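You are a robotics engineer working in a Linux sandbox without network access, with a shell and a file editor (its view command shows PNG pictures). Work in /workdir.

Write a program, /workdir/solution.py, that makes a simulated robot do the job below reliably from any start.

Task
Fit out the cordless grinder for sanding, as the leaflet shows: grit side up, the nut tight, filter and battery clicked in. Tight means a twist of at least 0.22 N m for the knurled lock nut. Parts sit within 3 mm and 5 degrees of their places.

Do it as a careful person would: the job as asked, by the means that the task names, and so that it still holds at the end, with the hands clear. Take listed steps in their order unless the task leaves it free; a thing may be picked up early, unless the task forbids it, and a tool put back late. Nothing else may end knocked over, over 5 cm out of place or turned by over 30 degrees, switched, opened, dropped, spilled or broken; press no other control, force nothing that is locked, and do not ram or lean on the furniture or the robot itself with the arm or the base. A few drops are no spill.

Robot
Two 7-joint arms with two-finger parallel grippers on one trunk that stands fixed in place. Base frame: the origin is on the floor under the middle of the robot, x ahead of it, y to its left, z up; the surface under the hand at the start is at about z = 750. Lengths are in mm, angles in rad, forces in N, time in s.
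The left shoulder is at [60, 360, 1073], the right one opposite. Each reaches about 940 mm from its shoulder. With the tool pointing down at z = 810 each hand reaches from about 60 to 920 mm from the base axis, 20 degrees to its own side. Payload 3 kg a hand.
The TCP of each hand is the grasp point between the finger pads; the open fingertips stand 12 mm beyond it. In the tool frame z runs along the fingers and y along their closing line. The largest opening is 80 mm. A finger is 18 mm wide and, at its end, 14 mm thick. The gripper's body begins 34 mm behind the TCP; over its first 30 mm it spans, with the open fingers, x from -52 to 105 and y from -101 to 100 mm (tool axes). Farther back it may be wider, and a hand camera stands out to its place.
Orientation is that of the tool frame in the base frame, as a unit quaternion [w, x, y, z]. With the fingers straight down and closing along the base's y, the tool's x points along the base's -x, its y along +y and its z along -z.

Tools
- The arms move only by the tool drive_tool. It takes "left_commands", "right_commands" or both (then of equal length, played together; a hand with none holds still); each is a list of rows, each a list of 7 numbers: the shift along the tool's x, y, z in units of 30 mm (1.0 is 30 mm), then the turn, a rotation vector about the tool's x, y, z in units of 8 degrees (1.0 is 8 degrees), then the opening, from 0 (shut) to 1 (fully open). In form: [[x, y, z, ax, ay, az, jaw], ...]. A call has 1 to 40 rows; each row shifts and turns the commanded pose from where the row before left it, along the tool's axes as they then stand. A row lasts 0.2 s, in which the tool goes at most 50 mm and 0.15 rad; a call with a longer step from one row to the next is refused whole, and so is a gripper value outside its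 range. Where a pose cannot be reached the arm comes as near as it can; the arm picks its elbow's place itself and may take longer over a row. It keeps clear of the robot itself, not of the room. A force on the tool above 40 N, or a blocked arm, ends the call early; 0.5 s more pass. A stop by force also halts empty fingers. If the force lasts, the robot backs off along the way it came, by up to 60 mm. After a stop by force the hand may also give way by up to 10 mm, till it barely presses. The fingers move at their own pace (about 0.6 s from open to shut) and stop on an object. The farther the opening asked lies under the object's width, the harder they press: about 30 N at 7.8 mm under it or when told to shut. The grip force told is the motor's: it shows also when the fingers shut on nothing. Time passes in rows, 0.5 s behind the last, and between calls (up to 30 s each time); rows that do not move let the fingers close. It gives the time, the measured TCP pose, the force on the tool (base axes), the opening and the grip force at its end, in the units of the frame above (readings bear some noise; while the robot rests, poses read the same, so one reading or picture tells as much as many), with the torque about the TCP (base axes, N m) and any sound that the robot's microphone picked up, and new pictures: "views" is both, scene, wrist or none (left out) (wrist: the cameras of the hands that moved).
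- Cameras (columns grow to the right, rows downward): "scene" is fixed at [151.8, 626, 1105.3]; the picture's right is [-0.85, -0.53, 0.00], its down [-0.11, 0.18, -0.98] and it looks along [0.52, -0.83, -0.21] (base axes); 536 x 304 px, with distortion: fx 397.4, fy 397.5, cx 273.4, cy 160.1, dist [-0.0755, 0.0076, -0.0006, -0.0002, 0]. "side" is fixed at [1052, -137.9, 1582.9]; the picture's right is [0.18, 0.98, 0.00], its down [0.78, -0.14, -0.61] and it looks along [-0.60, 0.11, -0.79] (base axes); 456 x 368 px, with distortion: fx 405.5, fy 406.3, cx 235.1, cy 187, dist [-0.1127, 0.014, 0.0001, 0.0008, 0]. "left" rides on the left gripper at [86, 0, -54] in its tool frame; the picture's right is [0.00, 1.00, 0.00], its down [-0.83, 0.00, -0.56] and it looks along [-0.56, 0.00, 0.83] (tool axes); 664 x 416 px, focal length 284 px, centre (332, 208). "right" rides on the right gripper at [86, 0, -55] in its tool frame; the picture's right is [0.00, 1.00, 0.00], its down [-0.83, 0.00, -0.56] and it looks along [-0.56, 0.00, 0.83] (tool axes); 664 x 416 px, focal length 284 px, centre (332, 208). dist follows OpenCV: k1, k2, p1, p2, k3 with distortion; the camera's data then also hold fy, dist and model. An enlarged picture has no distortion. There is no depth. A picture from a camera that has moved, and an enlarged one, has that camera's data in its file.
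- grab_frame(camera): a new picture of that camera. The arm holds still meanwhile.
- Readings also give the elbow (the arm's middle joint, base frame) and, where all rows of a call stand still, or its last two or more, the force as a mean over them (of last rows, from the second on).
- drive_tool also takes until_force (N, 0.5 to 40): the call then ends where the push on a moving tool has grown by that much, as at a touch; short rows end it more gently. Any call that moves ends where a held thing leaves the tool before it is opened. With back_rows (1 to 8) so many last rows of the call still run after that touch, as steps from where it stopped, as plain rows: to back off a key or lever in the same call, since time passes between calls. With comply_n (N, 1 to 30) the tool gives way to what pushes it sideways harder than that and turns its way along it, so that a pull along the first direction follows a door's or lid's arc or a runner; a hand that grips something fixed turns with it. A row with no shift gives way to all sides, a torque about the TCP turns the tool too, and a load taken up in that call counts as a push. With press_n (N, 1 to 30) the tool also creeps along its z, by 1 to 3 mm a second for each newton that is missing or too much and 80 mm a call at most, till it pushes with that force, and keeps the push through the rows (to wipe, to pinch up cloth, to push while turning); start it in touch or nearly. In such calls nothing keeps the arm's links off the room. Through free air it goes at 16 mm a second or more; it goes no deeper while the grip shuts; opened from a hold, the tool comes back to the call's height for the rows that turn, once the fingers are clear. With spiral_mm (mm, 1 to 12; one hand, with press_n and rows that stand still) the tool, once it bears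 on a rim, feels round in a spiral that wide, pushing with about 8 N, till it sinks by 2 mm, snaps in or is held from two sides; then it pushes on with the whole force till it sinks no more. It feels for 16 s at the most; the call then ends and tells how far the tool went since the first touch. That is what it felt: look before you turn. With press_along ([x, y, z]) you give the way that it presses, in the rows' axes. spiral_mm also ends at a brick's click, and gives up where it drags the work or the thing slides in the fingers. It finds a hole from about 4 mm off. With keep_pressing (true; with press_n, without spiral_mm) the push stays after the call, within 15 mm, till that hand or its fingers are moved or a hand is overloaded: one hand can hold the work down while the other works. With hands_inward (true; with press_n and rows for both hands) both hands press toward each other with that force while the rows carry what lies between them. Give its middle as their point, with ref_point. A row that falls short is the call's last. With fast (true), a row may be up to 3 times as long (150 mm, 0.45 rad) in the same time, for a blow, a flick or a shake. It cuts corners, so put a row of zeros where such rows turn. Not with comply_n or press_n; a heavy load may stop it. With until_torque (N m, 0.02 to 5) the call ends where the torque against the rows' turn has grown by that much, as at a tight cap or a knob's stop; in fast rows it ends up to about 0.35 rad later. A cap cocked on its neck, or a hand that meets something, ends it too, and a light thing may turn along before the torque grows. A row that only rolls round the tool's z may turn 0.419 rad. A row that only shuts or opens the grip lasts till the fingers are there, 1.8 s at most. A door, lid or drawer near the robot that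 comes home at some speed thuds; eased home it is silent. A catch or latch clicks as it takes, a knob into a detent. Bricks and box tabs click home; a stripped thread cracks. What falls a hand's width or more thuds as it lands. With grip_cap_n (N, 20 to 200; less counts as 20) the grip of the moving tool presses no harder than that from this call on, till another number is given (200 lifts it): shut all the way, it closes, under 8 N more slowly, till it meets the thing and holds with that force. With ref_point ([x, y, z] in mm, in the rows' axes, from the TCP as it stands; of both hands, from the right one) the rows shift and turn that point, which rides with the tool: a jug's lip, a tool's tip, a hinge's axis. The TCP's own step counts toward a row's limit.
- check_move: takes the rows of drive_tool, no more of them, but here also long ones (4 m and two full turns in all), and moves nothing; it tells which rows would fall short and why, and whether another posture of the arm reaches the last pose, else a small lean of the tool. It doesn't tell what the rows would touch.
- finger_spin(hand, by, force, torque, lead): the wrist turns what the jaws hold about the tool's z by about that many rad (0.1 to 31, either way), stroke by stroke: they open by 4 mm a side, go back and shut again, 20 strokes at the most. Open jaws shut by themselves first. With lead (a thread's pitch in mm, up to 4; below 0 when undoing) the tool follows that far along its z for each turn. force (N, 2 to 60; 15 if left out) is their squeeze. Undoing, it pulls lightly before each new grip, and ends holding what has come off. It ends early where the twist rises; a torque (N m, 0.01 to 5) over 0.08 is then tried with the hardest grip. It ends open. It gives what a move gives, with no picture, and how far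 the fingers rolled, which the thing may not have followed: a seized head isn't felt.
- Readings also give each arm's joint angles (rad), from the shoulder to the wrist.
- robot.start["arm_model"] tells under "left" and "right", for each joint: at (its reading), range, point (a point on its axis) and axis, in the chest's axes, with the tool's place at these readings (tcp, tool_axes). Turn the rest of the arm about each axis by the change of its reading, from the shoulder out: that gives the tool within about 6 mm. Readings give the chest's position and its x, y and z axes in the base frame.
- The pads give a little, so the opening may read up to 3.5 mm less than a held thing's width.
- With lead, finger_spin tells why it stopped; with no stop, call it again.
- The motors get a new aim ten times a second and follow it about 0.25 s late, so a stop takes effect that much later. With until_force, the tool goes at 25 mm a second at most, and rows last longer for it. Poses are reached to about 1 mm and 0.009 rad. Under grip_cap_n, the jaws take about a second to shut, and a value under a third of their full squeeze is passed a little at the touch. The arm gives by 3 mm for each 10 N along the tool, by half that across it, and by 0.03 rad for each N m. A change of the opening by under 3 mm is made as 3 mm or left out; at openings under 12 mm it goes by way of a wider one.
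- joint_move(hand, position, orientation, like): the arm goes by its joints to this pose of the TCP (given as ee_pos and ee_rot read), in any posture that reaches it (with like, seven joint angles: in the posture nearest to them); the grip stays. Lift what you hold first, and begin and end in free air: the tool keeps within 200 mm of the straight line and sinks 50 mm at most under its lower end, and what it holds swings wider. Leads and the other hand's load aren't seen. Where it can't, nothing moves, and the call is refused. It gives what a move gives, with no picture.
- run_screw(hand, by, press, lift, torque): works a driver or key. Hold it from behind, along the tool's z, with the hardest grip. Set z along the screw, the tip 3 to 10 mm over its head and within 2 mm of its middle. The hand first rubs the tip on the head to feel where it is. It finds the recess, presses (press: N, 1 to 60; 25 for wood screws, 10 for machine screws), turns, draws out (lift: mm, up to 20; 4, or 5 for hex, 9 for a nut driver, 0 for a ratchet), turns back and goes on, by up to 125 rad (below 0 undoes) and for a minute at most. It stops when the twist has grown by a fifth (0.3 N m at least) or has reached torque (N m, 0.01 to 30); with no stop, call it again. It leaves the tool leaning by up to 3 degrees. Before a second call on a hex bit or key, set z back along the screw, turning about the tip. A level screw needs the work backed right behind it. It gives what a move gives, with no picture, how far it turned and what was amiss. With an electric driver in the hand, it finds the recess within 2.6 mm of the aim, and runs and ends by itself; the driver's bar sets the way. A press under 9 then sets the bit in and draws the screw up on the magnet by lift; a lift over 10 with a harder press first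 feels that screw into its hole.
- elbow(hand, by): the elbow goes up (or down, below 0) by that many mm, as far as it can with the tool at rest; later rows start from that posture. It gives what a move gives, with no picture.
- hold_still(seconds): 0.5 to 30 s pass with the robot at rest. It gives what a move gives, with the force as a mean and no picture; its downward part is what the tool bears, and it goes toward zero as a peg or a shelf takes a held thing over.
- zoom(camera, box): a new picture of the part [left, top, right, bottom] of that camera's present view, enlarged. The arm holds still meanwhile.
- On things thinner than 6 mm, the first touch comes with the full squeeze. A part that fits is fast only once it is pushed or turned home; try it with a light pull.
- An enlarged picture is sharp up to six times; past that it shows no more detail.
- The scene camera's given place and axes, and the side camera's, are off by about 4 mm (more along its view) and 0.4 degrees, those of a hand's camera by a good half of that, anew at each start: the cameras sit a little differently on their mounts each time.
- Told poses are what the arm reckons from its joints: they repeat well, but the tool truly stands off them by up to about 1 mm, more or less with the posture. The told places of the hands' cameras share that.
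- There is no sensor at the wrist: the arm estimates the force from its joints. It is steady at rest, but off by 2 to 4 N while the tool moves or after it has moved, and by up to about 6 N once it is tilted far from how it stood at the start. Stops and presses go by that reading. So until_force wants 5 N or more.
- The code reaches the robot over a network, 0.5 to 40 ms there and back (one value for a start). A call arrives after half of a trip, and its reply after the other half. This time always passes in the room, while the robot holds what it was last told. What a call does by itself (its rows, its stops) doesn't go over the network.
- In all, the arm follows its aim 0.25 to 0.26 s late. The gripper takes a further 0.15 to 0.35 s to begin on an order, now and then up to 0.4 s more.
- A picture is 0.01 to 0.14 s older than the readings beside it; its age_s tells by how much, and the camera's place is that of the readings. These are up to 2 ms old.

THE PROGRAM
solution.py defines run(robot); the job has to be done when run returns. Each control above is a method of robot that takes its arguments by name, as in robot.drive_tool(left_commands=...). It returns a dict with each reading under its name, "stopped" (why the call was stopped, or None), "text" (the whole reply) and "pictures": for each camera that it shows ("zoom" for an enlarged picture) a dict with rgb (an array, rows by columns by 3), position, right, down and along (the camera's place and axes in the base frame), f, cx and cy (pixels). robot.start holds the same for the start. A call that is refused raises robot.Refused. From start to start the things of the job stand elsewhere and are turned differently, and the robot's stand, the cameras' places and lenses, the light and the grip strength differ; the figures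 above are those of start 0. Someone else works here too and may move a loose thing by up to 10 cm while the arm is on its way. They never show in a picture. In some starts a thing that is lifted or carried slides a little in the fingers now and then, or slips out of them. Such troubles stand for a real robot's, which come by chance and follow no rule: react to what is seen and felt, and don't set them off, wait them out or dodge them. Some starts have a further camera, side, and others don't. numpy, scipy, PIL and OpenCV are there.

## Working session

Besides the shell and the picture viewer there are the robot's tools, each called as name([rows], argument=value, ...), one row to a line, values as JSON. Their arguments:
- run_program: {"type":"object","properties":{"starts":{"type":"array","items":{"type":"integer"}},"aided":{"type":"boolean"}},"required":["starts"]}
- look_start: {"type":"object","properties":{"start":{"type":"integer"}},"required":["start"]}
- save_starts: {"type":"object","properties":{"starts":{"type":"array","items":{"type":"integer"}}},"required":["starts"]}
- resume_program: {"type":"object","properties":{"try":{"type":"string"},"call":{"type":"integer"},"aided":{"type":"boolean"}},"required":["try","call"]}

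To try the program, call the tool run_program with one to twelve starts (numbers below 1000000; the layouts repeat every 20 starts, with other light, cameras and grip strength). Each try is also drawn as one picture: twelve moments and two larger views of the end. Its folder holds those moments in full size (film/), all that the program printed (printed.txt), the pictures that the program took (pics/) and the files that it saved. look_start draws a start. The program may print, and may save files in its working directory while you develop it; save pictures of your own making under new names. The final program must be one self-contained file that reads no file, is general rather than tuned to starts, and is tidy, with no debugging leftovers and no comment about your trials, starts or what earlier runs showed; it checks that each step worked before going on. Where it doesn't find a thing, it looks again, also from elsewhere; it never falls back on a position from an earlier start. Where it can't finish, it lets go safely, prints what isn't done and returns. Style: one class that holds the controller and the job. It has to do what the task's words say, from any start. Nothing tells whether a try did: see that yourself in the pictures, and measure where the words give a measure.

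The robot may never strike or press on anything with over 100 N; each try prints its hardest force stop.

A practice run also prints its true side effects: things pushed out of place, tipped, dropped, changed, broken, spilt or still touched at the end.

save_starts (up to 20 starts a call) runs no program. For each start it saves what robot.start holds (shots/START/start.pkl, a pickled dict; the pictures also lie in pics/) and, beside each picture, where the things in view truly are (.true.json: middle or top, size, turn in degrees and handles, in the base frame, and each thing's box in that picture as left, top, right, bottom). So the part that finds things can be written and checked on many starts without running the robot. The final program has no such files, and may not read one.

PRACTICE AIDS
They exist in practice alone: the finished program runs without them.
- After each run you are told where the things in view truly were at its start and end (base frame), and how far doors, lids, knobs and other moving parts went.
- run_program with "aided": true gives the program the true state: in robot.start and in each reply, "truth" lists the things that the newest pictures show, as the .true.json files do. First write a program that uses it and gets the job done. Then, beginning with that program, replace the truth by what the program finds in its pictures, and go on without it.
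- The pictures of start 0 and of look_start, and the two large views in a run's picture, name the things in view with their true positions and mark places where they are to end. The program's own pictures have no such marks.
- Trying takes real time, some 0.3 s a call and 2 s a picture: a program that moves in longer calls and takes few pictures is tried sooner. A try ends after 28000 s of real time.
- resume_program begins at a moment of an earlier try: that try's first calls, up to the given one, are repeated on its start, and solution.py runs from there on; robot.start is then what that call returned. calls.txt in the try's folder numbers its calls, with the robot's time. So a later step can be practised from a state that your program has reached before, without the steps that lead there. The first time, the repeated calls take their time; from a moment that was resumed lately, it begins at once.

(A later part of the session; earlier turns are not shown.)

```bash
cd /workdir && sed -n 1,380p src/e_job.py
```

```text
class GrinderJob:
    """Drives the robot through the job.  A step that fails raises RuntimeError with the reason."""

    def __init__(self, robot):
        self.robot = robot
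        self.reading = dict(robot.start)
        self.hand = "right"
        self.jaw = {hand: 80.0 for hand in SIDES}
        self.cameras = {hand: {} for hand in SIDES}
        self.lenses = {camera: (np.array(picture["rgb"].shape[1::-1]), picture["f"])
                       for camera, picture in robot.start["pictures"].items()}
        self.kit = None
        self.watch = None  # the kit's pose as the other hand's camera sees it, while that looks on
        self.places = {}   # name of a part: its pose in the kit's frame
        self.held = None   # part, hand, and the part's pose in that hand's tool frame
        self.fitted = []   # names of the parts that are on the grinder
        self.fast = []     # names of those that have clicked in or are tight
        self.sounds = ""   # what has been heard

    # ------------------------------------------------------------ moving

    def call(self, control, **arguments):
        try:
            reply = getattr(self.robot, control)(**arguments)
        except self.robot.Refused as refusal:
            raise RuntimeError(f"{control} was refused: {refusal}") from refusal
        self.reading.update(reply)
        self.sounds += str(reply.get("heard", ""))
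        if self.held and ("left the tool" in str(reply.get("stopped"))
                          or self.reading[self.held.hand + "_opening"] < self.held.width / 3):
            part, self.held = self.held.part, None
            raise RuntimeError(f"the {part.name} slipped out of the fingers")
        return reply

    def tool_of(self, hand):
        w, x, y, z = self.reading[hand + "_ee_rot"]
        return frame(self.reading[hand + "_ee_pos"], Rotation.from_quat([x, y, z, w]).as_matrix())

    @property
    def tool(self):
        return self.tool_of(self.hand)

    @property
    def opening(self):
        return self.reading[self.hand + "_opening"]

    @property
    def other(self):
        return OTHER[self.hand]

    @property
    def loaded(self):
        return self.held is not None and self.held.hand == self.hand

    def rows(self, poses):
        """The commands that take the hand from each pose to the next."""
        steps = [inverse(a) @ b for a, b in zip(poses, poses[1:])]
        return {self.hand + "_commands":
                [np.r_[step[:3, 3] / 30, rotvec(step) / 8, self.jaw[self.hand] / 80].tolist() for step in steps]}

    def drive(self, *poses, step=40, turn_step=7.5, **options):
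        """Go in straight lines through the poses."""
        path = [self.tool] + subdivide([self.tool, *poses], step, turn_step)
        for first in range(0, len(path) - 1, 40):
            reply = self.call("drive_tool", **self.rows(path[first:first + 41]), **options)
            if reply["stopped"]:
                break
        return reply

    def go(self, *poses, **options):
        """Go through the poses and make sure that the hand got to the last."""
        for way in (poses, poses[-1:]):
            stopped = self.drive(*way, **options)["stopped"]
            short, sweep = gap(self.tool, poses[-1])
            if not stopped and short < 3 and sweep < 2:
                return
            if stopped or short > 15:
                break
        raise RuntimeError(stopped or f"the {self.hand} hand fell short by {short:.0f} mm and {sweep:.0f} degrees")

    def nudge(self, shift, **options):
        """Shift the hand slowly along the kit's axes."""
        return self.drive(frame(self.kit[:3, :3] @ shift) @ self.tool, step=0.6, **options)

    def grip(self, opening, **options):
        self.jaw[self.hand] = min(opening, 80)
        return self.drive(self.tool, self.tool, self.tool, **options)

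    def things(self, but=None):
        """All that is known to stand about, as (shape, pose)."""
        fixed = [(KIT, self.kit), (LEAFLET, self.kit @ LEAFLET_POSE), (HAND, self.tool_of(self.other))]
        parts = [(part, self.kit @ self.places[part.name]) for part in PARTS if part.name in self.places]
        if self.held:
            parts.append((self.held.part, self.tool_of(self.held.hand) @ self.held.pose))
        return [(thing, pose) for thing, pose in fixed + parts if thing is not but]

    def obstacles(self, but=None):
        return self.things(self.held.part if self.loaded else but) + [(BENCH, self.kit)]

    def body_room(self, hand, tool, but=None):
        """Free room about a hand's body and forearm."""
        things = [(thing, pose) for thing, pose in self.obstacles(but) if thing is not HAND or hand == self.hand]
        return min(room(apply(tool, HAND_SKIN), things), room(arm_posture(hand, tool).links, things, 85) - 60)

    def finger_room(self, tool, opening, but=None):
        return room(apply(tool, finger_skin(opening)), self.obstacles(but))

    def room_at(self, tool):
        """Free room about the whole hand and what it holds."""
        free = min(self.body_room(self.hand, tool), self.finger_room(tool, max(self.opening, self.jaw[self.hand])))
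        if self.loaded:
            free = min(free, room(apply(tool @ self.held.pose, self.held.part.skin), self.obstacles()))
        return free

    def in_reach(self, poses):
        path = [self.tool] + subdivide([self.tool, *poses], 1000, 60)
        return "fall short" not in self.call("check_move", **self.rows(path))["text"]

    def travel(self, goal):
        """Go to a pose by a way on which nothing is touched, with a wide berth if there is room for it."""
        ends = [(pose, self.room_at(pose) - 1) for pose in (self.tool, goal)]

        def is_free(route):
            way = subdivide(sum(route, [self.tool]), 15, 8)
            needs = [min(berth, *(free + gap(pose, end)[0] / 10 for end, free in ends)) for pose in way]
            return (all(strain(self.hand, pose) < np.inf for pose in way[2:-2])
                    and all(self.room_at(pose) >= need for pose, need in zip(way, needs)))

        for berth in 15, 4:
            for group in routes(self.hand, self.tool, goal):
                route = next(filter(is_free, group), None)
                if route and self.in_reach(sum(route, [])):
                    for leg in route:
                        if max(gap(self.tool, leg[-1])) > 1:
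                            self.go(*leg, step=25 if self.loaded else 40)
                    return
        raise RuntimeError(f"no free way for the {self.hand} hand")

    def park(self, hand):
        """Take a hand out of the way, with its arm in an easy posture."""
        self.hand = hand
        rest = frame((400, 470 * SIDES[hand] - 80, 1150)) @ DOWN
        if gap(self.tool, rest)[0] > 20:
            self.travel(rest)
        if abs(self.reading[hand + "_joint angles"][2]) > 0.6:
            self.call("joint_move", hand=hand, position=rest[:3, 3].tolist(), orientation=[0, 0, 1, 0],
                      like=REST_JOINTS)

    def use(self, hand):
        """Make a hand the working one, with the other one parked."""
        self.park(OTHER[hand])
        self.hand = hand

    # ------------------------------------------------------------ looking

    def picture(self, around=None, hand=None, offset=np.eye(4)):
        """A view from a hand, the working one if none is named, enlarged around the points if any are given."""
        hand = hand or self.hand
        if around is None:
            picture = self.call("grab_frame", camera=hand)["pictures"][hand]
        else:
            size, f = self.lenses[hand]
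            local = apply(inverse(self.tool_of(hand) @ CAMERA), around)
            pixels = np.clip(f * local[:, :2] / np.maximum(local[:, 2:], 20) + size / 2, 0, size)
            half = size / 2 * np.clip(((np.ptp(pixels, axis=0) + 40) / size).max(), 0.2, 1)
            middle = np.clip((pixels.min(0) + pixels.max(0)) / 2, half, size - half)
            corners = np.r_[middle - half, middle + half].round().astype(int).tolist()
            picture = self.call("zoom", camera=hand, box=corners)["pictures"]["zoom"]
        return make_view(picture, self.tool_of(hand), self.reading[hand + "_opening"], offset, **self.cameras[hand])

    def set_up(self):
        """Calibrate both hand cameras and find the grinder."""
        for x, y in ((540, 190), (470, 260), (580, 140)):
            views = []
            for self.hand, side in SIDES.items():
                self.go(frame((x, side * y, 1110)) @ turn(Y, 10) @ DOWN)
                view = self.picture()
                mount, support = find_mount(view)
                if support > 0.6 and not self.cameras[self.hand]:
                    self.cameras[self.hand] = {"mount": mount, "white": white_of(view)}
                views.append(self.picture())
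            found = find_kit(views)
            if found.merit > 0.5 and all(self.cameras.values()):
                self.kit = found.pose
                self.places = {PAD.name: frame(PAD_POST), DISC.name: frame(DISC_POST)}
                return
        raise RuntimeError("the grinder was not found")

    def sight_kit(self, *views):
        """Take a whole view and measure the kit's pose anew in it and in the given ones."""
        views, others = [self.picture(), *views], self.things(but=KIT)
        level = about(apply(self.tool, 30 * Z), swing(self.kit[:3, 2], Z)) @ self.kit
        found = fit(KIT, level, views, others, (2, 2, 1.5, 0.2, 0.2, 0.4))
        if found.support < 0.7 and found.count > 200:
            guesses = [(level @ turn(Z, yaw), grid(20, 2)) for yaw in range(-4, 5)]
            pushed = best_pose(KIT, guesses, views, others, (4, 4, 1.5, 0.2, 0.2, 1), 2.5, tries=3)
            found = pushed if pushed.support > found.support + 0.08 else found
        if found.support > 0.5 and found.count > 60:
            self.kit = found.pose
        return views[0]

    def sight_spindle(self, view, slack=(1.5, 1.5, 0.2)):
        """Shift the kit's pose to where a view shows the spindle: the grinder has play in its cradle."""
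        found = fit(SPINDLE, self.kit, [view], self.things(but=KIT), (*slack, 0.01, 0.01, 0.01), (2, 1.2, 0.8, 0.5))
        if found.support > 0.5 and found.count > 20:
            self.kit = found.pose

    def look_at(self, spot, way=330, hands=tuple(SIDES)):
        """Bring a camera over a spot of the kit's frame and give its view."""
        options = []
        for hand, lean, yaw in itertools.product(hands, (15, 25, 35, 45), (0, 30, 60)):
            pose = aim(apply(self.kit, spot), way, lean, -SIDES[hand] * yaw)
            cost = strain(hand, pose) + lean / 5 + yaw / 20 + (hand != self.hand) - self.body_room(hand, pose)
            options.append(Record(hand=hand, pose=pose, merit=-cost))
        choice = best(options)
        if not self.held:
            self.use(choice.hand)
        self.travel(choice.pose)
        if self.opening < 75:
            self.grip(80)
        return self.sight_kit()

    def sight(self, part, pose, slack=(4, 4, 1, 2, 2, 6)):
        """Measure a part that should be near a pose of the kit's frame, in an enlarged picture."""
        views, others = [self.picture(apply(self.kit @ pose, part.skin))], self.things(but=part)
        found = best_pose(part, [(self.kit @ pose, grid(4, 1))], views, others, slack, 1.5, tries=2)
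        return found if found.merit > SURE else polish(part, found, views, others, (5, 5, 3, 10, 10, 10))

    def search(self, part, view):
        """Search a view for a part, confirm it in an enlarged picture and note its place."""
        others, spots = self.things(but=part), 3 if part.period else 10
        likely = likely_spots(part, self.kit, view, others, 3 * spots)
        for first in range(0, len(likely), spots):
            rough = [find_resting(part, self.kit, spot, [view], others, 24) for spot in likely[first:first + spots]]
            for guess in sorted(rough, key=lambda found: -found.merit)[:3]:
                if guess.merit > 0.5:
                    close = [self.picture(apply(guess.pose, part.skin))]
                    spot = apply(inverse(self.kit) @ guess.pose, part.middle)
                    found = find_resting(part, self.kit, spot, close, others, 16, tries=12)
                    found = polish(part, found, close, others, (5, 5, 3, 10, 10, 10))
                    if found.merit > SURE:
                        self.places[part.name] = inverse(self.kit) @ found.pose
                        return

    def take_stock(self, view, wanted):
        """Check the loose parts that a view should show, and search it for missing or wanted ones."""
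        for part in PARTS:
            pose = self.places.get(part.name)
            if (pose is not None and part.name not in self.fitted
                    and share_in_sight(part, self.kit @ pose, view, self.things(but=part)) > 0.8):
                found = self.sight(part, pose)
                self.places[part.name] = inverse(self.kit) @ found.pose
                if found.merit < LIKELY:
                    del self.places[part.name]
                    wanted = wanted + [part]
        for part in wanted:
            if part.name not in self.places:
                self.search(part, view)

    def survey(self, wanted, near=None):
        """Look about, from one place after another, till the wanted parts are found."""
        spots = np.array(LOOKOUTS, float)
        if near is not None:
            spots = np.vstack([near * (1, 1, 0), spots[np.linalg.norm(spots - near, axis=1).argsort()]])
        for spot in np.vstack([spots, spots + (70, 45, 0), spots - (70, 45, 0)]):
            self.take_stock(self.look_at(np.minimum(spot, (60, 420, 0))), wanted)
            missing = [part.name for part in wanted if part.name not in self.places]
            if not missing:
                return
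        raise RuntimeError("not found: " + ", ".join(missing))

    def sight_held(self):
        """Measure how the held part sits in the fingers, and give the view of the hand that holds it."""
        part, axes = self.held.part, self.tool[:3, :3]
        pose, others = self.tool @ self.held.pose, self.things(but=part)
        views = [self.picture(apply(pose, part.skin))]
        found = rate(part, fit(part, pose, views, others, (2, 1, 2, 2, 5, 2), (2.5, 1.5, 1, 0.7, 0.5), axes=axes),
                     views, others)
        if found.merit < SURE:
            slips = [turn(X, a / 2) if part.by_rim else turn(Y, a) for a in range(-30, 31, 5)]
            shifts = grid(12, 1.5) @ axes[:, [0, 2, 1]].T
            guesses = [(self.tool @ slip @ self.held.pose, shifts) for slip in slips]
            slipped = best_pose(part, guesses, views, others, (3, 1, 3, 3, 6, 3), 1.5, axes=axes)
            found = slipped if slipped.merit > found.merit + 0.04 else found
        if self.watch is not None:
            above = [self.picture(apply(found.pose, part.skin), self.other, self.kit @ inverse(self.watch))]
            found = best_pose(part, [(found.pose, grid(9, 1.5))], above, [], (5, 5, 0.03, 0.05, 0.05, 1), 1.5, 1)
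        if found.merit < 0.4:
            raise RuntimeError(f"the {part.name} is not to be seen in the fingers")
        self.held.pose = inverse(self.tool) @ found.pose
        return views[0]

    # ------------------------------------------------------------ taking and setting down

    def awkwardness(self, hand, tool, grip, part, but=None):
        """The cost of a hand's coming to a grip; infinite where it would touch something."""
        cost = strain(hand, tool) + (np.inf if angle(tool[:3, 2], -Z) > 65 else 0)
        for pose in (tool, tool @ frame(-STAND_OFF / 2 * Z), tool @ frame(-STAND_OFF * Z)):
            if cost < np.inf:
                free = min(self.body_room(hand, pose, but),
                           2 * self.finger_room(frame(6 * Z) @ pose, grip.width + SPARE, part))
                cost += np.inf if free < 4 else max(0, 12 - free) / 2
        return cost

    def choose_grip(self, part, pose, choices, targets):
        """The easiest hand and grip to take a part from a pose to one of the (pose, cost) targets, or None."""
        picks = [(grip.cost + strain(hand, self.kit @ pose @ grip.pose), hand, grip)
                 for hand in SIDES for grip in choices]
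        plan, least = None, np.inf
        for bound, hand, grip in sorted(picks, key=lambda pick: pick[0]):
            if bound >= least:
                break
            taking = grip.cost + self.awkwardness(hand, self.kit @ pose @ grip.pose, grip, part) + (hand != self.hand)
            for target, cost in targets:
                cost += taking + gap(pose, target)[1] / 120
                if cost + strain(hand, self.kit @ target @ grip.pose) < least:
                    cost += self.awkwardness(hand, self.kit @ target @ grip.pose, grip, part, but=part)
                    if cost < least:
                        plan, least = Record(hand=hand, grip=grip, target=target), cost
        return plan

    def plan_fitting(self, part):
        return self.choose_grip(part, self.places[part.name], [grip for grip in part.grips if grip.fits], seats_of(part))

    def is_handy(self, part, pose):
        """Whether a wrist can turn a part from this pose to its seat in one grip."""
        return any(strain(hand, self.kit @ pose @ grip.pose) + strain(hand, self.kit @ seat @ grip.pose) < 4
                   for hand in SIDES for grip in part.grips if grip.fits for seat, _ in seats_of(part))

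    def spare_places(self, part, pose):
        """Free upright poses on the board for a part, each with the cost of getting there from a pose and on."""
        for spot in SPARE_PLACES:
            rest = frame(spot - part.middle * (1, 1, 0) - part.skin[:, 2].min() * Z)
            if room(apply(self.kit, [spot + 45 * Z]), self.things(but=part), 45) > 44:
                for place in (about(spot, turn(Z, yaw)) @ rest for yaw in range(0, 360, 30)):
                    yield place, gap(pose, place)[0] / 100 + (0 if self.is_handy(part, place) else 20)

    def take(self, part, plan):
        """Grip a part as planned and lift it."""
        self.use(plan.hand)
        self.jaw[self.hand] = 80
        for _ in range(3):
            before = self.kit @ self.places[part.name]
            self.travel(before @ plan.grip.pose @ frame(-STAND_OFF * Z))
            self.sight_kit()
            found = self.sight(part, self.places[part.name])
            if found.merit < LIKELY:
                raise RuntimeError(f"the {part.name} is no longer where it was")
            self.places[part.name] = inverse(self.kit) @ found.pose
            if max(gap(before, found.pose)) < 4:
                break
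        tool = found.pose @ plan.grip.pose
        self.grip(plan.grip.width + SPARE)
        self.drive(tool @ frame(-25 * Z), tool, step=5, until_force=9)
        if gap(self.tool, tool)[0] > 2.5:
            raise RuntimeError(f"the fingers met something on their way to the {part.name}")
        self.grip(0)
        if not max(0.7, plan.grip.width - 6) < self.opening < plan.grip.width + 6:
            raise RuntimeError(f"the fingers did not get hold of the {part.name}")
        pose = inverse(self.tool) @ self.kit @ self.places.pop(part.name)
        self.held = Record(part=part, hand=self.hand, pose=pose, width=self.opening, target=plan.target)
        self.go(frame(25 * Z) @ self.tool, step=5, until_force=15)
        self.sight_held()

    def carrying(self, pose, height=0):
        """The tool pose that holds the part this high over a pose of the kit's frame."""
        return self.kit @ frame(height * Z) @ pose @ inverse(self.held.pose)

    def held_place(self):
        return inverse(self.kit) @ self.tool @ self.held.pose

    def back_off(self):
        """Open the fingers and draw them back."""
        self.grip(self.opening + SPARE)
        self.go(self.tool @ frame(-STAND_OFF * Z), step=12)

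    def release(self):
        self.places[self.held.part.name], self.held = self.held_place(), None
        self.back_off()
```

```bash
cd /workdir && sed -n 380,750p src/e_job.py
```

```text
    def set_down(self, target):
        self.travel(self.carrying(target, 25))
        self.sight_kit(self.sight_held())
        self.go(self.carrying(target, 8), step=10)
        self.drive(self.carrying(target, -1), step=2, until_force=7)
        self.release()

    def move_aside(self, part):
        """Stand a part upright where there is room about it."""
        pose = self.places[part.name]
        plan = self.choose_grip(part, pose, part.grips, list(self.spare_places(part, pose)))
        if plan is None:
            raise RuntimeError(f"there is no room to grip the {part.name}")
        self.take(part, plan)
        self.set_down(plan.target)

    def fetch(self, part):
        """Take a part in a grip that serves for fitting it, and give the seat to go to."""
        for _ in range(3):
            plan = self.plan_fitting(part)
            if plan:
                self.take(part, plan)
                return plan.target
            self.move_aside(part)
        raise RuntimeError(f"no grip serves for fitting the {part.name}")

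    def rim_option(self, part, hand, side, flip):
        """The flattest way to tip a part up from one side of its post, as a row of grips, or None."""
        post = self.kit @ frame(self.places[part.name][:3, 3]) @ turn(Z, side)
        path = []
        for lift in range(0, 21, 5):
            for slope in range(40, 73, 4):
                grip = rim_grip(part, lift, slope, 3)
                tool = post @ grip.pose @ flip
                if strain(hand, tool) < np.inf and self.body_room(hand, tool) > 6:
                    path.append(Record(pose=tool, width=grip.width))
                    break
            else:
                return None
        off = [post @ rim_grip(part, lift, slope).pose @ flip for lift in np.linspace(24, slope, 5)]
        return Record(hand=hand, path=path, off=off, flip=flip, merit=-slope / 4 - strain(hand, tool))

    def plan_rim(self, part):
        """The easiest hand and sides from which to take a flat part by its rim and to bring it to its seat."""
        plans = []
        for hand, flip in itertools.product(SIDES, (np.eye(4), turn(Z, 180))):
            seats = []
            for side in range(25, 156, 10):
                seat = part.seat @ turn(Z, side)
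                tool = self.kit @ frame(6 * Z) @ seat @ rim_grip(part, 0, 0).pose @ flip
                seats.append(Record(pose=seat, merit=min(self.body_room(hand, tool, part), 9) - strain(hand, tool)))
            for side in range(-125, 126, 10):
                plan = self.rim_option(part, hand, side, flip)
                if plan and best(seats).merit > -np.inf:
                    plan.target, plan.merit = best(seats).pose, plan.merit + best(seats).merit
                    plans.append(plan)
        if not plans:
            raise RuntimeError(f"there is no room to grip the {part.name}")
        return best(plans)

    def take_by_rim(self, part, plan):
        """Tip a flat part up on its post with one finger, close on its rim and lift it off."""
        self.use(plan.hand)
        place, first = self.kit @ self.places[part.name], plan.path[0]
        self.jaw[self.hand] = 80
        self.travel(first.pose @ frame(-STAND_OFF * Z))
        self.sight_kit()
        found = self.sight(part, self.places[part.name])
        if found.merit < LIKELY:
            raise RuntimeError(f"the {part.name} is no longer where it was")
        shift = frame((found.pose - place)[:3, 3])
        self.grip(first.width + 6)
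        self.go(shift @ first.pose @ frame(-25 * Z), step=10)
        self.go(shift @ first.pose, step=5, until_force=9)
        for grip in plan.path:
            self.jaw[self.hand] = grip.width
            self.drive(*3 * [shift @ grip.pose], step=3, turn_step=2)
        self.grip(0)
        self.drive(*(shift @ plan.off), step=2)
        self.go(frame(30 * Z) @ self.tool, step=5)
        if self.opening < part.thickness / 5:
            raise RuntimeError(f"the fingers did not get hold of the {part.name}")
        del self.places[part.name]
        wedged = min((rim_grip(part, 0, skew) for skew in range(45)), key=lambda grip: abs(grip.width - self.opening))
        self.held = Record(part=part, hand=self.hand, pose=inverse(wedged.pose @ plan.flip), width=self.opening,
                           target=plan.target)
        self.sight_held()

    # ------------------------------------------------------------ fitting

    def line_up(self, seat, height):
        """Hold the part just over its seat, as measured in one view of both."""
        for _ in range(3):
            self.go(self.carrying(seat, height), step=8, turn_step=3)
            self.sight_kit(self.sight_held())
            if max(gap(self.tool, self.carrying(seat, height))) < 1:
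                return

    def height_over(self, seat):
        return (self.held_place() - seat)[2, 3]

    def lower(self, part, seat, home):
        """Lower the held part till it is at most home over its seat; where it stands on a rim, try beside that."""
        clear = part.entry + 4
        self.travel(self.carrying(seat, clear + 14))
        self.sight_kit(self.sight_held())
        for offset in FEELERS:
            self.line_up(seat, clear)
            aimed = frame(offset) @ seat
            self.go(self.carrying(aimed, clear - 1))
            self.drive(self.carrying(aimed, -0.5), step=2, until_force=7)
            self.sight_held()
            if self.height_over(seat) < home:
                return
            self.go(frame((clear - self.height_over(seat) + 2) * Z) @ self.tool, step=5)
        raise RuntimeError(f"the {part.name} does not go onto its seat")

    def slide_on(self, part):
        """Fit a part that lies loosely on its seat."""
        self.lower(part, self.fetch(part), 2)
        self.release()

    def fit_guard(self, part):
        """The guard overhangs its ring: drawn back against the collar, it binds there and stays level."""
        self.lower(part, self.fetch(part), 2)
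        self.nudge(3 * Y, until_force=7)
        self.release()

    def prop_guard(self):
        """Raise the tipped guard's wall with the left hand's fingertips, and keep it up."""
        tipped, level = (frame(apply(pose, GUARD_BACK)) @ PROP for pose in (self.places[GUARD.name], GUARD.seat))
        self.use("left")
        self.jaw[self.hand] = 0
        self.travel(self.kit @ frame((0, 8, 40)) @ tipped)
        self.sight_kit()
        self.go(self.kit @ frame(6 * Y) @ tipped, step=10)
        self.nudge(-9 * Y, until_force=5)
        self.nudge((level - tipped)[:3, 3] - 1.5 * Y, until_force=7)

    def level_guard(self, tilt):
        """Grip the tipped guard's ring from the front, draw it down and bind it against the collar again."""
        self.use("right")
        if tilt > 7.5:
            self.prop_guard()
        self.hand, self.jaw["right"] = "right", 58
        self.travel(self.kit @ frame(-60 * Y) @ RING_GRIP)
        self.sight_kit()
        self.go(self.kit @ frame(-12 * Y) @ RING_GRIP, step=8)
        self.drive(self.kit @ RING_GRIP, step=2, until_force=7)
        if gap(self.tool, self.kit @ RING_GRIP)[0] < 3:
            self.grip(42)
        if tilt > 7.5:
            self.hand = "left"
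            self.go(self.kit @ frame(10 * Y) @ inverse(self.kit) @ self.tool, step=3)
            self.use("right")
        self.nudge((0, -0.5, -5), until_force=12)
        self.nudge(6 * Y, until_force=12)
        self.grip(58)
        self.go(self.tool @ frame(-12 * Z), self.kit @ frame(-60 * Y) @ RING_GRIP, step=6)

    def watch_spindle(self):
        """Let the other hand's camera look down on the spindle."""
        self.hand = self.other
        self.jaw[self.hand] = 80
        self.travel(aim(apply(self.kit, SPINDLE_TOP * Z), 270, 12, -80 * SIDES[self.hand]))
        self.sight_kit()
        self.sight_spindle(self.picture(apply(self.kit, SPINDLE.skin)))
        self.hand, self.watch = self.other, self.kit

    def settle(self, pose, height=0):
        """Nudge the hand till the held part stands closely over a pose."""
        for _ in range(8):
            self.go(self.carrying(pose, height), step=4, turn_step=3)
            if np.linalg.norm((self.held_place() - pose)[:2, 3]) < 0.35:
                return

    def lay_on(self, part):
        """Bring the pad or the disc down over the spindle and draw the fingers off its rim."""
        if not self.held:
            self.take_by_rim(part, self.plan_rim(part))
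        seat = self.held.target
        for slant in np.arange(0, 12, 0.5):
            pose = frame(RIM_RADIUS * np.sin(np.radians(slant)) * Z) @ seat @ frame(slant / 30 * X) @ turn(Y, slant)
            fingers = apply(pose @ inverse(self.held.pose), finger_skin(self.opening + 2))
            if part is PAD or fingers[np.hypot(*fingers.T[:2]) < RIM_RADIUS + 1, 2].min() > seat[2, 3]:
                break
        over = SPINDLE_TOP - pose[2, 3] + 3
        self.use(self.held.hand)
        self.travel(self.carrying(frame(-65 * seat[:3, 0]) @ pose, over + 12))
        self.watch_spindle()
        self.travel(self.carrying(pose, over + 12))
        self.sight_spindle(self.picture(apply(self.kit, SPINDLE.skin)), (1.5, 1.5, 1.5))
        for offset in FEELERS:
            aimed = frame(offset) @ pose
            for _ in range(2):
                self.sight_held()
                self.settle(aimed, over)
            for height in (max(over - 8, 0), 0 if slant else 2):
                self.drive(self.carrying(aimed, height), step=1, until_force=7)
                self.sight_held()
            if self.height_over(pose) < min(over - 5, 8):
                break
            self.go(frame((over + 4 - self.height_over(pose)) * Z) @ self.tool, step=4)
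        else:
            raise RuntimeError(f"the {part.name} does not go over the spindle")
        self.places[part.name], self.held, self.watch = seat, None, None
        self.grip(self.opening + 4)
        self.go(frame(-30 * (self.kit @ seat)[:3, 0]) @ self.tool, step=3)
        self.hand = self.other

    def twist(self, axis, sweep, lead=0.0, **options):
        """Turn the hand clockwise about the z of a pose, as far as the wrist allows, and give how far that was."""
        limits = SIDES[self.hand] * np.subtract(self.reading[self.hand + "_joint angles"][6], ROLL_RANGE)
        sweep = np.clip(sweep, *sorted(np.degrees(limits)))
        poses = [axis @ frame(-lead * a / 360 * Z) @ turn(Z, -a) @ inverse(axis) @ self.tool
                 for a in np.linspace(0, sweep, 5)]
        return np.inf if self.drive(*poses, turn_step=19, fast=True, **options)["stopped"] else sweep

    def run_down(self, part):
        """Turn the nut, which is held on the spindle's tip, down the thread in long strokes."""
        axis, turned = self.kit @ frame(self.held_place()[:3, 3]), 0
        self.places[part.name], self.held = part.seat, None
        self.nudge(-Z)
        while turned < FREE_RUN:
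            if turned:
                self.twist(axis, -360)
                self.grip(0)
            turned = min(FREE_RUN, turned + self.twist(axis, FREE_RUN + 1 - turned, PITCH, until_torque=0.2))
            self.grip(48, grip_cap_n=20 if turned < FREE_RUN else 200)
            upright = swing(self.tool[:3, 2], -axis[:3, 2]) @ self.tool
            self.go(frame(apply(axis, (8 - PITCH * turned / 360) * Z), upright[:3, :3]))

    def screw_on(self, part):
        """Put the nut on the spindle, unless it is there already, and make it tight."""
        if np.linalg.norm(self.places[part.name][:2, 3]) > 3:
            self.lower(part, self.fetch(part), 9.9)
            self.run_down(part)
        else:
            self.use("right")
            self.jaw[self.hand] = 48
            tool = self.kit @ frame(self.places[part.name][:3, 3] + 8 * Z) @ DOWN
            self.travel(tool @ frame(-STAND_OFF * Z))
            self.go(tool, step=5, until_force=9)
        for _ in range(6):
            stopped = self.call("finger_spin", hand=self.hand, by=15, force=20, torque=TIGHT, lead=PITCH)["stopped"]
            if stopped:
                break
        if "rose to the torque" not in str(stopped):
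            raise RuntimeError(f"the {part.name} did not become tight")
        self.fast.append(part.name)
        self.back_off()

    def click_in(self, part):
        """Fit a part that has to be pressed home."""
        seat = self.fetch(part)
        self.sounds = ""
        self.lower(part, seat, 12)
        for force in (14, 22, 28, 34):
            if "snap" not in self.sounds:
                self.nudge(-24 * Z, until_force=force)
        if "snap" not in self.sounds:
            raise RuntimeError(f"the {part.name} does not click in")
        self.fast.append(part.name)
        self.release()

    # ------------------------------------------------------------ the job

    def inspect(self, part):
        """Measure a part that should be on its seat."""
        seat = part.seat
        poses = [about(GUARD_PIVOT, turn(X, -tilt)) @ seat for tilt in range(0, 15 if part is GUARD else 1, 2)]
        for way in (None, 250, 200, 320):
            if way:
                self.look_at(seat[:3, 3], way)
            views = [self.picture(apply(self.kit @ seat, part.skin))]
            found = best_pose(part, [(self.kit @ pose, grid(3, 1)) for pose in poses], views, self.things(but=part),
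                              (2, 2, 2, 3, 3, 3), 1.5)
            if found.merit > (LIKELY if way else SURE):
                self.places[part.name] = inverse(self.kit) @ found.pose
                return
        del self.places[part.name]
        raise RuntimeError(f"the {part.name} is not on its seat")

    def is_fitted(self, part):
        place = self.places.get(part.name)
        if place is None or part.name in FASTENED and part.name not in self.fast:
            return False
        way = np.linalg.norm(apply(place, part.middle) - apply(part.seat, part.middle))
        return way < 6 and angle(place[:3, 2], Z) < (20 if part is GUARD else 5)

    def keep_guard_level(self):
        for _ in range(4):
            self.look_at(GUARD.seat[:3, 3], 250)
            self.inspect(GUARD)
            tilt = angle(self.places[GUARD.name][:3, 2], Z)
            if tilt < 3:
                return
            self.level_guard(tilt)
        raise RuntimeError("the guard does not stay level")

    def let_go(self):
        """Put the held part down on a free place of the board."""
        part, place = self.held.part, self.held_place()
        grip = Record(pose=inverse(self.held.pose), width=self.opening)
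        targets = [Record(pose=pose, merit=-cost - gap(place, pose)[1] / 120
                          - self.awkwardness(self.hand, self.carrying(pose), grip, part))
                   for pose, cost in self.spare_places(part, place)]
        self.set_down(best(targets).pose)

    def recover(self):
        """Get the hands clear after a failed step."""
        self.watch = None
        if self.held:
            self.hand = self.held.hand
            try:
                self.sight_held()
            except RuntimeError:
                self.held = None
        if not self.held:
            self.back_off()
        elif not self.held.part.by_rim:
            self.let_go()

    def install(self, part, step):
        """Fit a part by a step, and check it; after a failure, find the part again and start over."""
        near = None
        for attempt in range(ATTEMPTS):
            try:
                if attempt:
                    near = apply(inverse(self.kit), self.tool[:3, 3])
                    self.recover()
                if not self.held and (attempt or part.name not in self.places):
                    self.survey([part], near)
                if part.by_rim and self.places.get(part.name, frame(30 * Z))[2, 3] < 20:
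                    break
                if not self.is_fitted(part):
                    step(part)
                self.inspect(part)
                if self.is_fitted(part):
                    return
                raise RuntimeError("it does not sit rightly")
            except RuntimeError as trouble:
                print(f"Fitting the {part.name}: {trouble}.")
        raise RuntimeError(f"the {part.name} could not be fitted")

    def run(self):
        steps = (self.fit_guard, self.slide_on, self.lay_on, self.lay_on, self.screw_on, self.click_in, self.click_in)
        try:
            self.set_up()
            self.survey([BATTERY, GUARD, FLANGE, FILTER, NUT])
            for part, step in zip(PARTS, steps):
                self.install(part, step)
                self.fitted.append(part.name)
                if part is GUARD or NUT.name in self.fitted:
                    self.keep_guard_level()
                if part.by_rim:
                    self.park(self.hand)
        except RuntimeError as trouble:
            print(f"Stopped: {trouble}. Not fitted:", ", ".join(p.name for p in PARTS if p.name not in self.fitted))
        for hand in self.hand, self.other:
            try:
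                self.park(hand)
            except RuntimeError as trouble:
                print(f"The {hand} hand is not parked: {trouble}.")


def run(robot):
    GrinderJob(robot).run()
```

```bash
cd /workdir && ps aux | grep python | head; ls tools dev; cat tools/build.sh; cat tools/t_drop.py; cat tools/cases.py; cat tools/core.py; cat dev/wrap.py; cat tools/ed.py
```

```text
agent     6625  0.0  0.0   4320  2648 ?        S    10:10   0:00 grep python
dev:
base.py
e1.py
e2.py
e3.py
e4.py
e5.py
m_a.py
m_all.py
m_b.py
m_c.py
m_collect.py
m_d.py
m_drop.py
m_e.py
m_f.py
m_g.py
m_h.py
m_survey.py
wrap.py

tools:
build.sh
carry.py
cases.py
core.py
ed.py
fake.py
grid.py
lg.sh
measure.py
mont.py
ortho.py
show.py
slips.py
t_drop.py
t_find.py
t_kit.py
t_mount.py
t_spots.py
tr.py
truth.py
txt.py
#!/bin/bash
# build.sh [main [run call]]
cd /workdir
if [ -z "$1" ]; then cat src/*.py > solution.py; else cat src/*.py dev/wrap.py dev/$1.py > solution.py
if [ -z "$2" ]; then echo "STATE=None; BASE=0" >> solution.py; else python3 -c "
import pickle;print('STATE=%r; BASE=$3'%pickle.load(open('runs/$2/states.pkl','rb'))[$3].hex())" >> solution.py; fi; fi
python3 -c "import ast;ast.parse(open('/workdir/solution.py').read())" && wc -l solution.py
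exec(open('/workdir/tools/cases.py').read())
ims=[]; i=int(sys.argv[1]); R={}
for c in cases():
    if len(sys.argv)>2 and c.name.replace(' ','') not in sys.argv[2:]: continue
    if not (c.tilt or c.name in('19disc','11 pad')): continue
    j=job_at(c.d,c.P[i+1].call); j.hand=c.P[i].hand; part=c.part; v,z=(pview(q,j.cameras) for q in c.P[i:i+2]); others=j.things(but=part); o=''
    t=time.time(); g=[relief(j.kit,ths) for ths in ([t for t in others if t[0] is not HAND],others[:2])]; sp=likely_spots(part,j.kit,g[0],v,others,3,c.at+(20,20,0))
    F=[find_resting(part,j.kit,g,s,[v],others,40 if part.by_rim else 24,12) for s in sp]
    if not F: print(c.name,'none'); continue
    f=best(F); at=apply(inverse(j.kit)@f.pose,part.middle)
    f2=polish(part,find_resting(part,j.kit,g,at,[z],others,16,12),[z],others,(5,5,3,10,10,10))
    o+=' | %s %s -> m%.2f s%.2f e%.1f t%.0f vis%.2f %.0fs'%([int(np.linalg.norm((s-c.at)[:2])) for s in sp],[round(float(x.merit),2) for x in F],f2.merit,f2.support,np.linalg.norm(apply(inverse(j.kit)@f2.pose,part.middle)-c.at),angle(f2.pose[:3,2],Z),share_in_sight(part,f2.pose,z,others),time.time()-t)
    ims.append(draw(z,[(part,f2.pose)],others,sc=.64)); pickle.dump(inverse(j.kit)@f2.pose,open('/tmp/found_%s_%d.pkl'%(c.name.replace(' ',''),i),'wb'))
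    print(c.name,c.tilt,o,flush=True)
mont(ims,3)
exec(open('/workdir/tools/core.py').read())
import re
def cases(pat='032*'):
    out=[]
    for d in sorted(glob.glob('/workdir/runs/'+pat),key=lambda d:int(d.split('start')[-1])):
        for c,n,v,t in re.findall(r'\[(\d+)\] LIES ([a-z ]+) \[(.*)\] (\d+)',open(d+'/log.txt').read()):
            P=[q for q in run_pics(d) if q.call<=int(c)][-8:]
            out.append(Record(d=d,c=int(c),part=[p for p in PARTS if p.name==n][0],at=np.array(v.split(),float),tilt=int(t),P=P,name=d.split('start')[-1]+n[-4:]))
    return out
import glob,pickle,sys,json,time
for _f in sorted(glob.glob('/workdir/src/*.py')): exec(compile(open(_f).read(),_f,'exec'))
np.set_printoptions(precision=2, suppress=True, linewidth=170)
def rpose(r,h):
    q=r[h+'_ee_rot']; return frame(r[h+'_ee_pos'],Rotation.from_quat([*q[1:],q[0]]).as_matrix())
def load(f,mount=None):
    p=pickle.load(open(f,'rb')); r=p['read']
    h=min(('left','right'),key=lambda h:np.linalg.norm(np.array(r[h+'_ee_pos'])-p['position']))
    v=make_view(p,rpose(r,h),r[h+'_opening'],np.eye(4),np.eye(4) if mount is None else mount[h]); v.hand=h; v.name=f; v.truth=p.get('truth'); v.pic=p
    return v
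def draw(v,things,others=(),sc=1,gain=1.4):
    im=(255*(v.rgb[:,:,::-1]/255)**(1/gain)).astype(np.uint8); im=cv2.resize(im,None,fx=sc,fy=sc,interpolation=cv2.INTER_CUBIC)
    for i,(s,p) in enumerate(things):
        P,A,rim=visible_edges(s,p,v,[t for j,t in enumerate(things) if j!=i]+list(others))
        for q,r in zip(project(v,P)[0],rim): cv2.circle(im,tuple(np.round(((q+.5)*sc-.5)*8).astype(int)),6,(0,0,255) if r else (255,255,0),-1,cv2.LINE_AA,3)
    return im[::-1,::-1].copy()
def mont(ims,cols,out='/tmp/m.png'):
    H=max(i.shape[0] for i in ims);W=max(i.shape[1] for i in ims)
    M=np.zeros((-(-len(ims)//cols)*H,cols*W,3),np.uint8)
    for k,i in enumerate(ims): M[k//cols*H:k//cols*H+i.shape[0],k%cols*W:k%cols*W+i.shape[1]]=i
    cv2.imwrite(out,M)

import os
sys.path.insert(0,'/workdir/tools')
from truth import truth
TN={'guard':'disc guard','flange':'brass inner flange','backing pad':'rubber backing pad','fibre disc':'red fibre disc','lock nut':'knurled lock nut','filter':'orange dust filter','battery':'battery pack'}
def run_pics(d):
    """pictures of a run, with readings if there is a record"""
    fs=[f for f in sorted(glob.glob(d+'/pics/*.png'),key=lambda f:int(os.path.basename(f).split('_')[0])) if not os.path.basename(f).startswith('000')]
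    out=[]
    if os.path.exists(d+'/rec.pkl'):
        st,log=pickle.load(open(d+'/rec.pkl','rb')); read=dict(st); base=min(pickle.load(open(d+'/states.pkl','rb'))) if os.path.exists(d+'/states.pkl') else 0; i=len(fs)-sum(len(r['pictures']) for n,k,r in log if not isinstance(r,str))
        for c,(n,k,r) in enumerate(log):
            if isinstance(r,str): continue
            read.update(r)
            for cam,p in r['pictures'].items():
                h=k['camera']; out.append(Record(file=fs[i],p=p,hand=h,tool=rpose(read,h),opening=read[h+'_opening'],call=c+1+base,zoom=cam=='zoom',truth={t['name']:t for t in r.get('truth') or []})); i+=1
    else:
        h=None
        for f in fs:
            p=json.load(open(f[:-4]+'.json')); c=f[:-4].split('_')[-1]; h=h if c=='zoom' else c
            cam=frame(p['position'],np.column_stack([p[k] for k in('right','down','along')]))
            out.append(Record(file=f,p=p,hand=h,tool=cam@inverse(CAMERA),opening=79.9,call=0,zoom=c=='zoom',truth={}))
    return out
def pview(q,cams=None):
    p=dict(q.p); p['rgb']=cv2.imread(q.file)[:,:,::-1]
    v=make_view(p,q.tool,q.opening,**(cams[q.hand] if cams else {})); v.name=q.file; return v
def run_setup(d):
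    P=run_pics(d); c=d+'/setup.pkl'
    if not os.path.exists(c):
        cams={}
        for h in('left','right'):
            v=pview([q for q in P if q.hand==h][0]); cams[h]=dict(mount=find_mount(v)[0],white=white_of(v))
        kit=find_kit([pview([q for q in P if q.hand==h][0],cams) for h in cams]).pose
        pickle.dump((cams,kit),open(c,'wb'))
    return (P,*pickle.load(open(c,'rb')))
def fixed(kit): return [(KIT,kit),(LEAFLET,kit@LEAFLET_POSE),(PAD,kit@frame(PAD_POST)),(DISC,kit@frame(DISC_POST))]
import zlib
def state(d,c):
    return Record(**pickle.loads(zlib.decompress(pickle.load(open(d+'/states.pkl','rb'))[c])))
def sh(v): return '<%s %s>'%(v[:3,3].round(2),rotvec(v).round(1))
def gv(d,name):
    q=[q for q in run_pics(d) if name in q.file][0]; S=pickle.load(open(d+'/states.pkl','rb')); s=state(d,q.call)
    return pview(q,s.cameras),s
def job_at(d,c):
    class R: start={'pictures':{}}
    j=GrinderJob(R); vars(j).update(vars(state(d,c)))
    if j.held: j.held.part=[p for p in PARTS if p.name==j.held.part][0]
    return j
def cv_(d,c):
    q=[q for q in run_pics(d) if q.call==c][0]; return pview(q,state(d,c).cameras)


# ======== dev only
import pickle as _pk, time as _time, traceback as _tb, zlib as _z
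np.set_printoptions(precision=2, suppress=True, linewidth=170)
class Rec:
    def __init__(s,robot): s.r=robot; s.start=robot.start; s.Refused=robot.Refused; s.log=[]; s.truth={}; s.note(robot.start); s.t0=_time.time(); s.tcall=0; s.out=[]; s.states={}; s.job=None
    def note(s,r):
        for t in r.get('truth') or []: s.truth[t['name']]=t
    def __getattr__(s,n):
        def f(**k):
            t=_time.time()
            try: r=getattr(s.r,n)(**k)
            except s.Refused as e: s.log.append((n,k,str(e))); s.say('REFUSED',n,str(e)[:200]); raise
            s.tcall+=_time.time()-t
            s.log.append((n,k,r)); s.note(r)
            return r
        return f
    def say(s,*a): s.out.append('[%d] '%(len(s.log)+BASE)+' '.join(str(x) for x in a))
    def save(s):
        if 'replay' in vars(s.r): print('\n'.join(s.out)); return
        def slim(r):
            if isinstance(r,str): return r
            r=dict(r); r['pictures']={c:{k:v for k,v in p.items() if k!='rgb'} for c,p in (r.get('pictures') or {}).items()}; return r
        _pk.dump((slim(s.start),[(n,k,slim(r)) for n,k,r in s.log]),open('rec.pkl','wb'))
        if s.job: snap(s,s.job); _pk.dump(s.states,open('states.pkl','wb'))
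        s.say('real %.0f s, in calls %.0f'%(_time.time()-s.t0,s.tcall))
        open('log.txt','w').write('\n'.join(s.out)+'\n')
TN={'guard':'disc guard','flange':'brass inner flange','backing pad':'rubber backing pad','fibre disc':'red fibre disc','lock nut':'knurled lock nut','filter':'orange dust filter','battery':'battery pack'}
def cmp(rb,part,f):
    t=rb.truth.get(TN[part.name])
    if f is None: return 'None'
    c=apply(f.pose,part.middle); fw=-f.pose[:3,1]
    return '%s merit %.2f at %s yaw %.1f tilt %.1f'%(part.name,f.merit,c,np.degrees(np.arctan2(fw[1],fw[0])),angle(f.pose[:3,2],Z))+(' | err %s true yaw %s tilt %s'%(c-t['centre'],t['yaw'],t['tilt']) if t else '')
def run(robot):
    rb=Rec(robot)
    try: main(rb)
    except Exception: print(_tb.format_exc()[-100:]); rb.say('TRACE',[(f.name,f.lineno) for f in _tb.extract_tb(__import__('sys').exc_info()[2]) if f.name!='g'],_tb.format_exc().splitlines()[-1])
    finally: rb.save()
def short(v):
    if isinstance(v,np.ndarray) and v.shape==(4,4): return '<%s %s>'%(v[:3,3].round(1),rotvec(v).round(1))
    if hasattr(v,'name') and hasattr(v,'solids'): return v.name
    if hasattr(v,'rgb'): return 'view'
    if callable(v): return ''
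    if hasattr(v,'path'): return '{%s %s %s}'%(v.hand,short(v.path[-1].pose),short(v.target))
    if isinstance(v,Record): return '{'+' '.join('%s=%s'%(k,short(x)) for k,x in vars(v).items())+'}'
    if isinstance(v,(list,tuple)): return '['+','.join(short(x) for x in v[:4])+']'
    if isinstance(v,float): return '%.2f'%v
    return str(v)
QUIET='call tool_of rows drive go grip things obstacles body_room finger_room room_at in_reach routes picture awkwardness choose_grip spare_places carrying held_place use park rim_option nudge height_over is_handy'.split()
def snap(rb,j):
    d={k:v for k,v in vars(j).items() if k!='robot' and not callable(v)}
    d['reading']={k:v for k,v in j.reading.items() if k.startswith(('left','right'))}
    if j.held: d['held']=Record(**{**vars(j.held),'part':j.held.part.name})
    rb.states[len(rb.log)+BASE]=_z.compress(_pk.dumps(d))
def traced(rb):
    rb.start={'pictures':{},**rb.start}; j=GrinderJob(rb); depth=[0]; rb.job=j
    if STATE:
        d=_pk.loads(_z.decompress(bytes.fromhex(STATE))); vars(j).update(d); j.reading.update(rb.start); rb.start=dict(j.reading)
        if j.held: j.held.part=[p for p in PARTS if p.name==j.held.part][0]; j.hand=j.held.hand
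    def wrap(n,f):
        def g(*a,**k):
            t=_time.time(); i=len(rb.out); rb.say(' '*depth[0]+n,*map(short,a)); depth[0]+=1; k0=j.kit; c0=len(rb.log)
            try: r=f(*a,**k)
            except RuntimeError as e: rb.out[i]+=' !! '+str(e).split('; the comm')[0][-50:]; raise
            finally: depth[0]-=1
            x=''
            if n in('sight_kit','sight_spindle'): p=apply(inverse(k0)@j.tool,30*Z); x='moved %s kit %s s%.2f n%d'%(apply(j.kit,p)-apply(k0,p),short(j.kit),FIT[0].support,FIT[0].count)
            if n=='sight_held': x='in hand %s at %s m%.2f'%(short(j.held.pose),short(j.held_place()),LAST[0].merit)
            if n=='settle': x='%d calls, at %s'%(len(rb.log)-c0,short(j.held_place()))
            if n=='travel': x='%d calls j %s e %s'%(len(rb.log)-c0,np.round(j.reading[j.hand+'_joint angles'],1),np.round(j.reading[j.hand+'_elbow']))
            if n in('search','inspect'): x=short(j.places.get(a[0].name))
            if n=='sight': x='%s m%.2f n%d'%(short(inverse(j.kit)@r.pose),r.merit,r.count)
            elif r is not None and not x: x=short(r)
            rb.out[i]+=' -> '+x+(' (%.0fs)'%(_time.time()-t) if _time.time()-t>4 else '')
            return r
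        return g
    for n,f in vars(GrinderJob).items():
        if callable(f) and n[0]!='_' and n not in QUIET: setattr(j,n,wrap(n,getattr(j,n)))
    c=j.call
    def call(control,**k):
        snap(rb,j); r=c(control,**k); h=j.hand
        if control in('grab_frame','zoom'): return r
        if control=='check_move':
            if 'fall short' in r['text']: rb.say(' '*depth[0]+'CHECK',r['text'][:230].replace('\n',' ').replace('(1 is at the shoulder)','').replace('another posture of the arm reaches the last pose','AP').replace('hand would fall short',''))
            return r
        o={a:b for a,b in k.items() if 'commands' not in a}; F=np.array(r[h+'_force'])
        extra={a:b for a,b in r.items() if not a.startswith(('left','right','chest')) and not a.startswith('stopped') and a not in('clock','text','pictures','truth')}
        if o or r['stopped'] or extra or np.abs(F).max()>6 or abs(r[h+'_opening']-OP.get(h,0))>.5:
            rb.say(' '*depth[0]+'*',control if control!='drive_tool' else h,o or '',apply(inverse(j.kit if j.kit is not None else np.eye(4)),j.tool[:3,3]).round(1),'F',F,'o',r[h+'_opening'],extra or '',(r['stopped'] or '').replace('the force on the tool changed by as much as was asked','TOUCH').split('; the commanded')[0])
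        OP[h]=r[h+'_opening']
        return r
    j.call=call
    return j
LAST=[None]; OP={}; FIT=[None]
_fit=fit
def fit(*a,**k):
    FIT[0]=_fit(*a,**k); return FIT[0]
_rate=rate
def rate(*a):
    LAST[0]=_rate(*a); return LAST[0]
LEN={'guard':450,'flange':300,'backing pad':520,'fibre disc':480,'lock nut':280,'filter':380,'battery':220}
def chaos(rb,j,odds,seed=0):
    """practice: let parts fall on the way"""
    rng=np.random.default_rng([seed,int(np.sum(rb.start['pictures']['scene']['rgb'])) if rb.start.get('pictures',{}).get('scene') else 0])
    left={n:rng.uniform(0,LEN[n]) for n in odds if rng.random()<odds[n]}; on=[0]; tr,dr=j.travel,j.drive
    def travel(g):
        on[0]=1
        try: tr(g)
        finally: on[0]=0
    def drive(*poses,**k):
        n=j.held.part.name if j.loaded and on[0] else None
        if n in left:
            way=[j.tool]+subdivide([j.tool,*poses],20,7)
            for i in range(1,len(way)):
                left[n]-=gap(way[i-1],way[i])[0]
                if left[n]<0:
                    del left[n]; dr(*way[1:i+1],**k); rb.say('DROP',n,short(j.held_place()))
                    snap(rb,j); rb.drive_tool(**{j.hand+'_commands':[[0]*6+[1]]*8})
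                    if n=='guard': return j.drive(frame(40*Z)@j.tool)
                    return j.grip(0)
        return dr(*poses,**k)
    j.travel,j.drive=travel,drive
    return left
def sub(f,a,b,n=1):
    f='/workdir/'+f; s=open(f).read(); assert a in s,(f,a); open(f,'w').write(s.replace(a,b,n))
def method(name,text,f='src/e_job.py'):
    """replace a method or function (up to the next def or rule at the same indent)"""
    import re
    f='/workdir/'+f; s=open(f).read()
    m=re.search(r'^( *)def %s\('%name,s,re.M); assert m,name; ind=m.group(1)
    e=re.compile(r'\n\n+(?=%s\S)'%(' {0,%d}'%len(ind))).search(s,m.end())
    open(f,'w').write(s[:m.start()]+text.strip('\n')+(s[e.start():] if e else '\n\n\n') if text.strip() else s[:m.start()]+s[e.end():])
```

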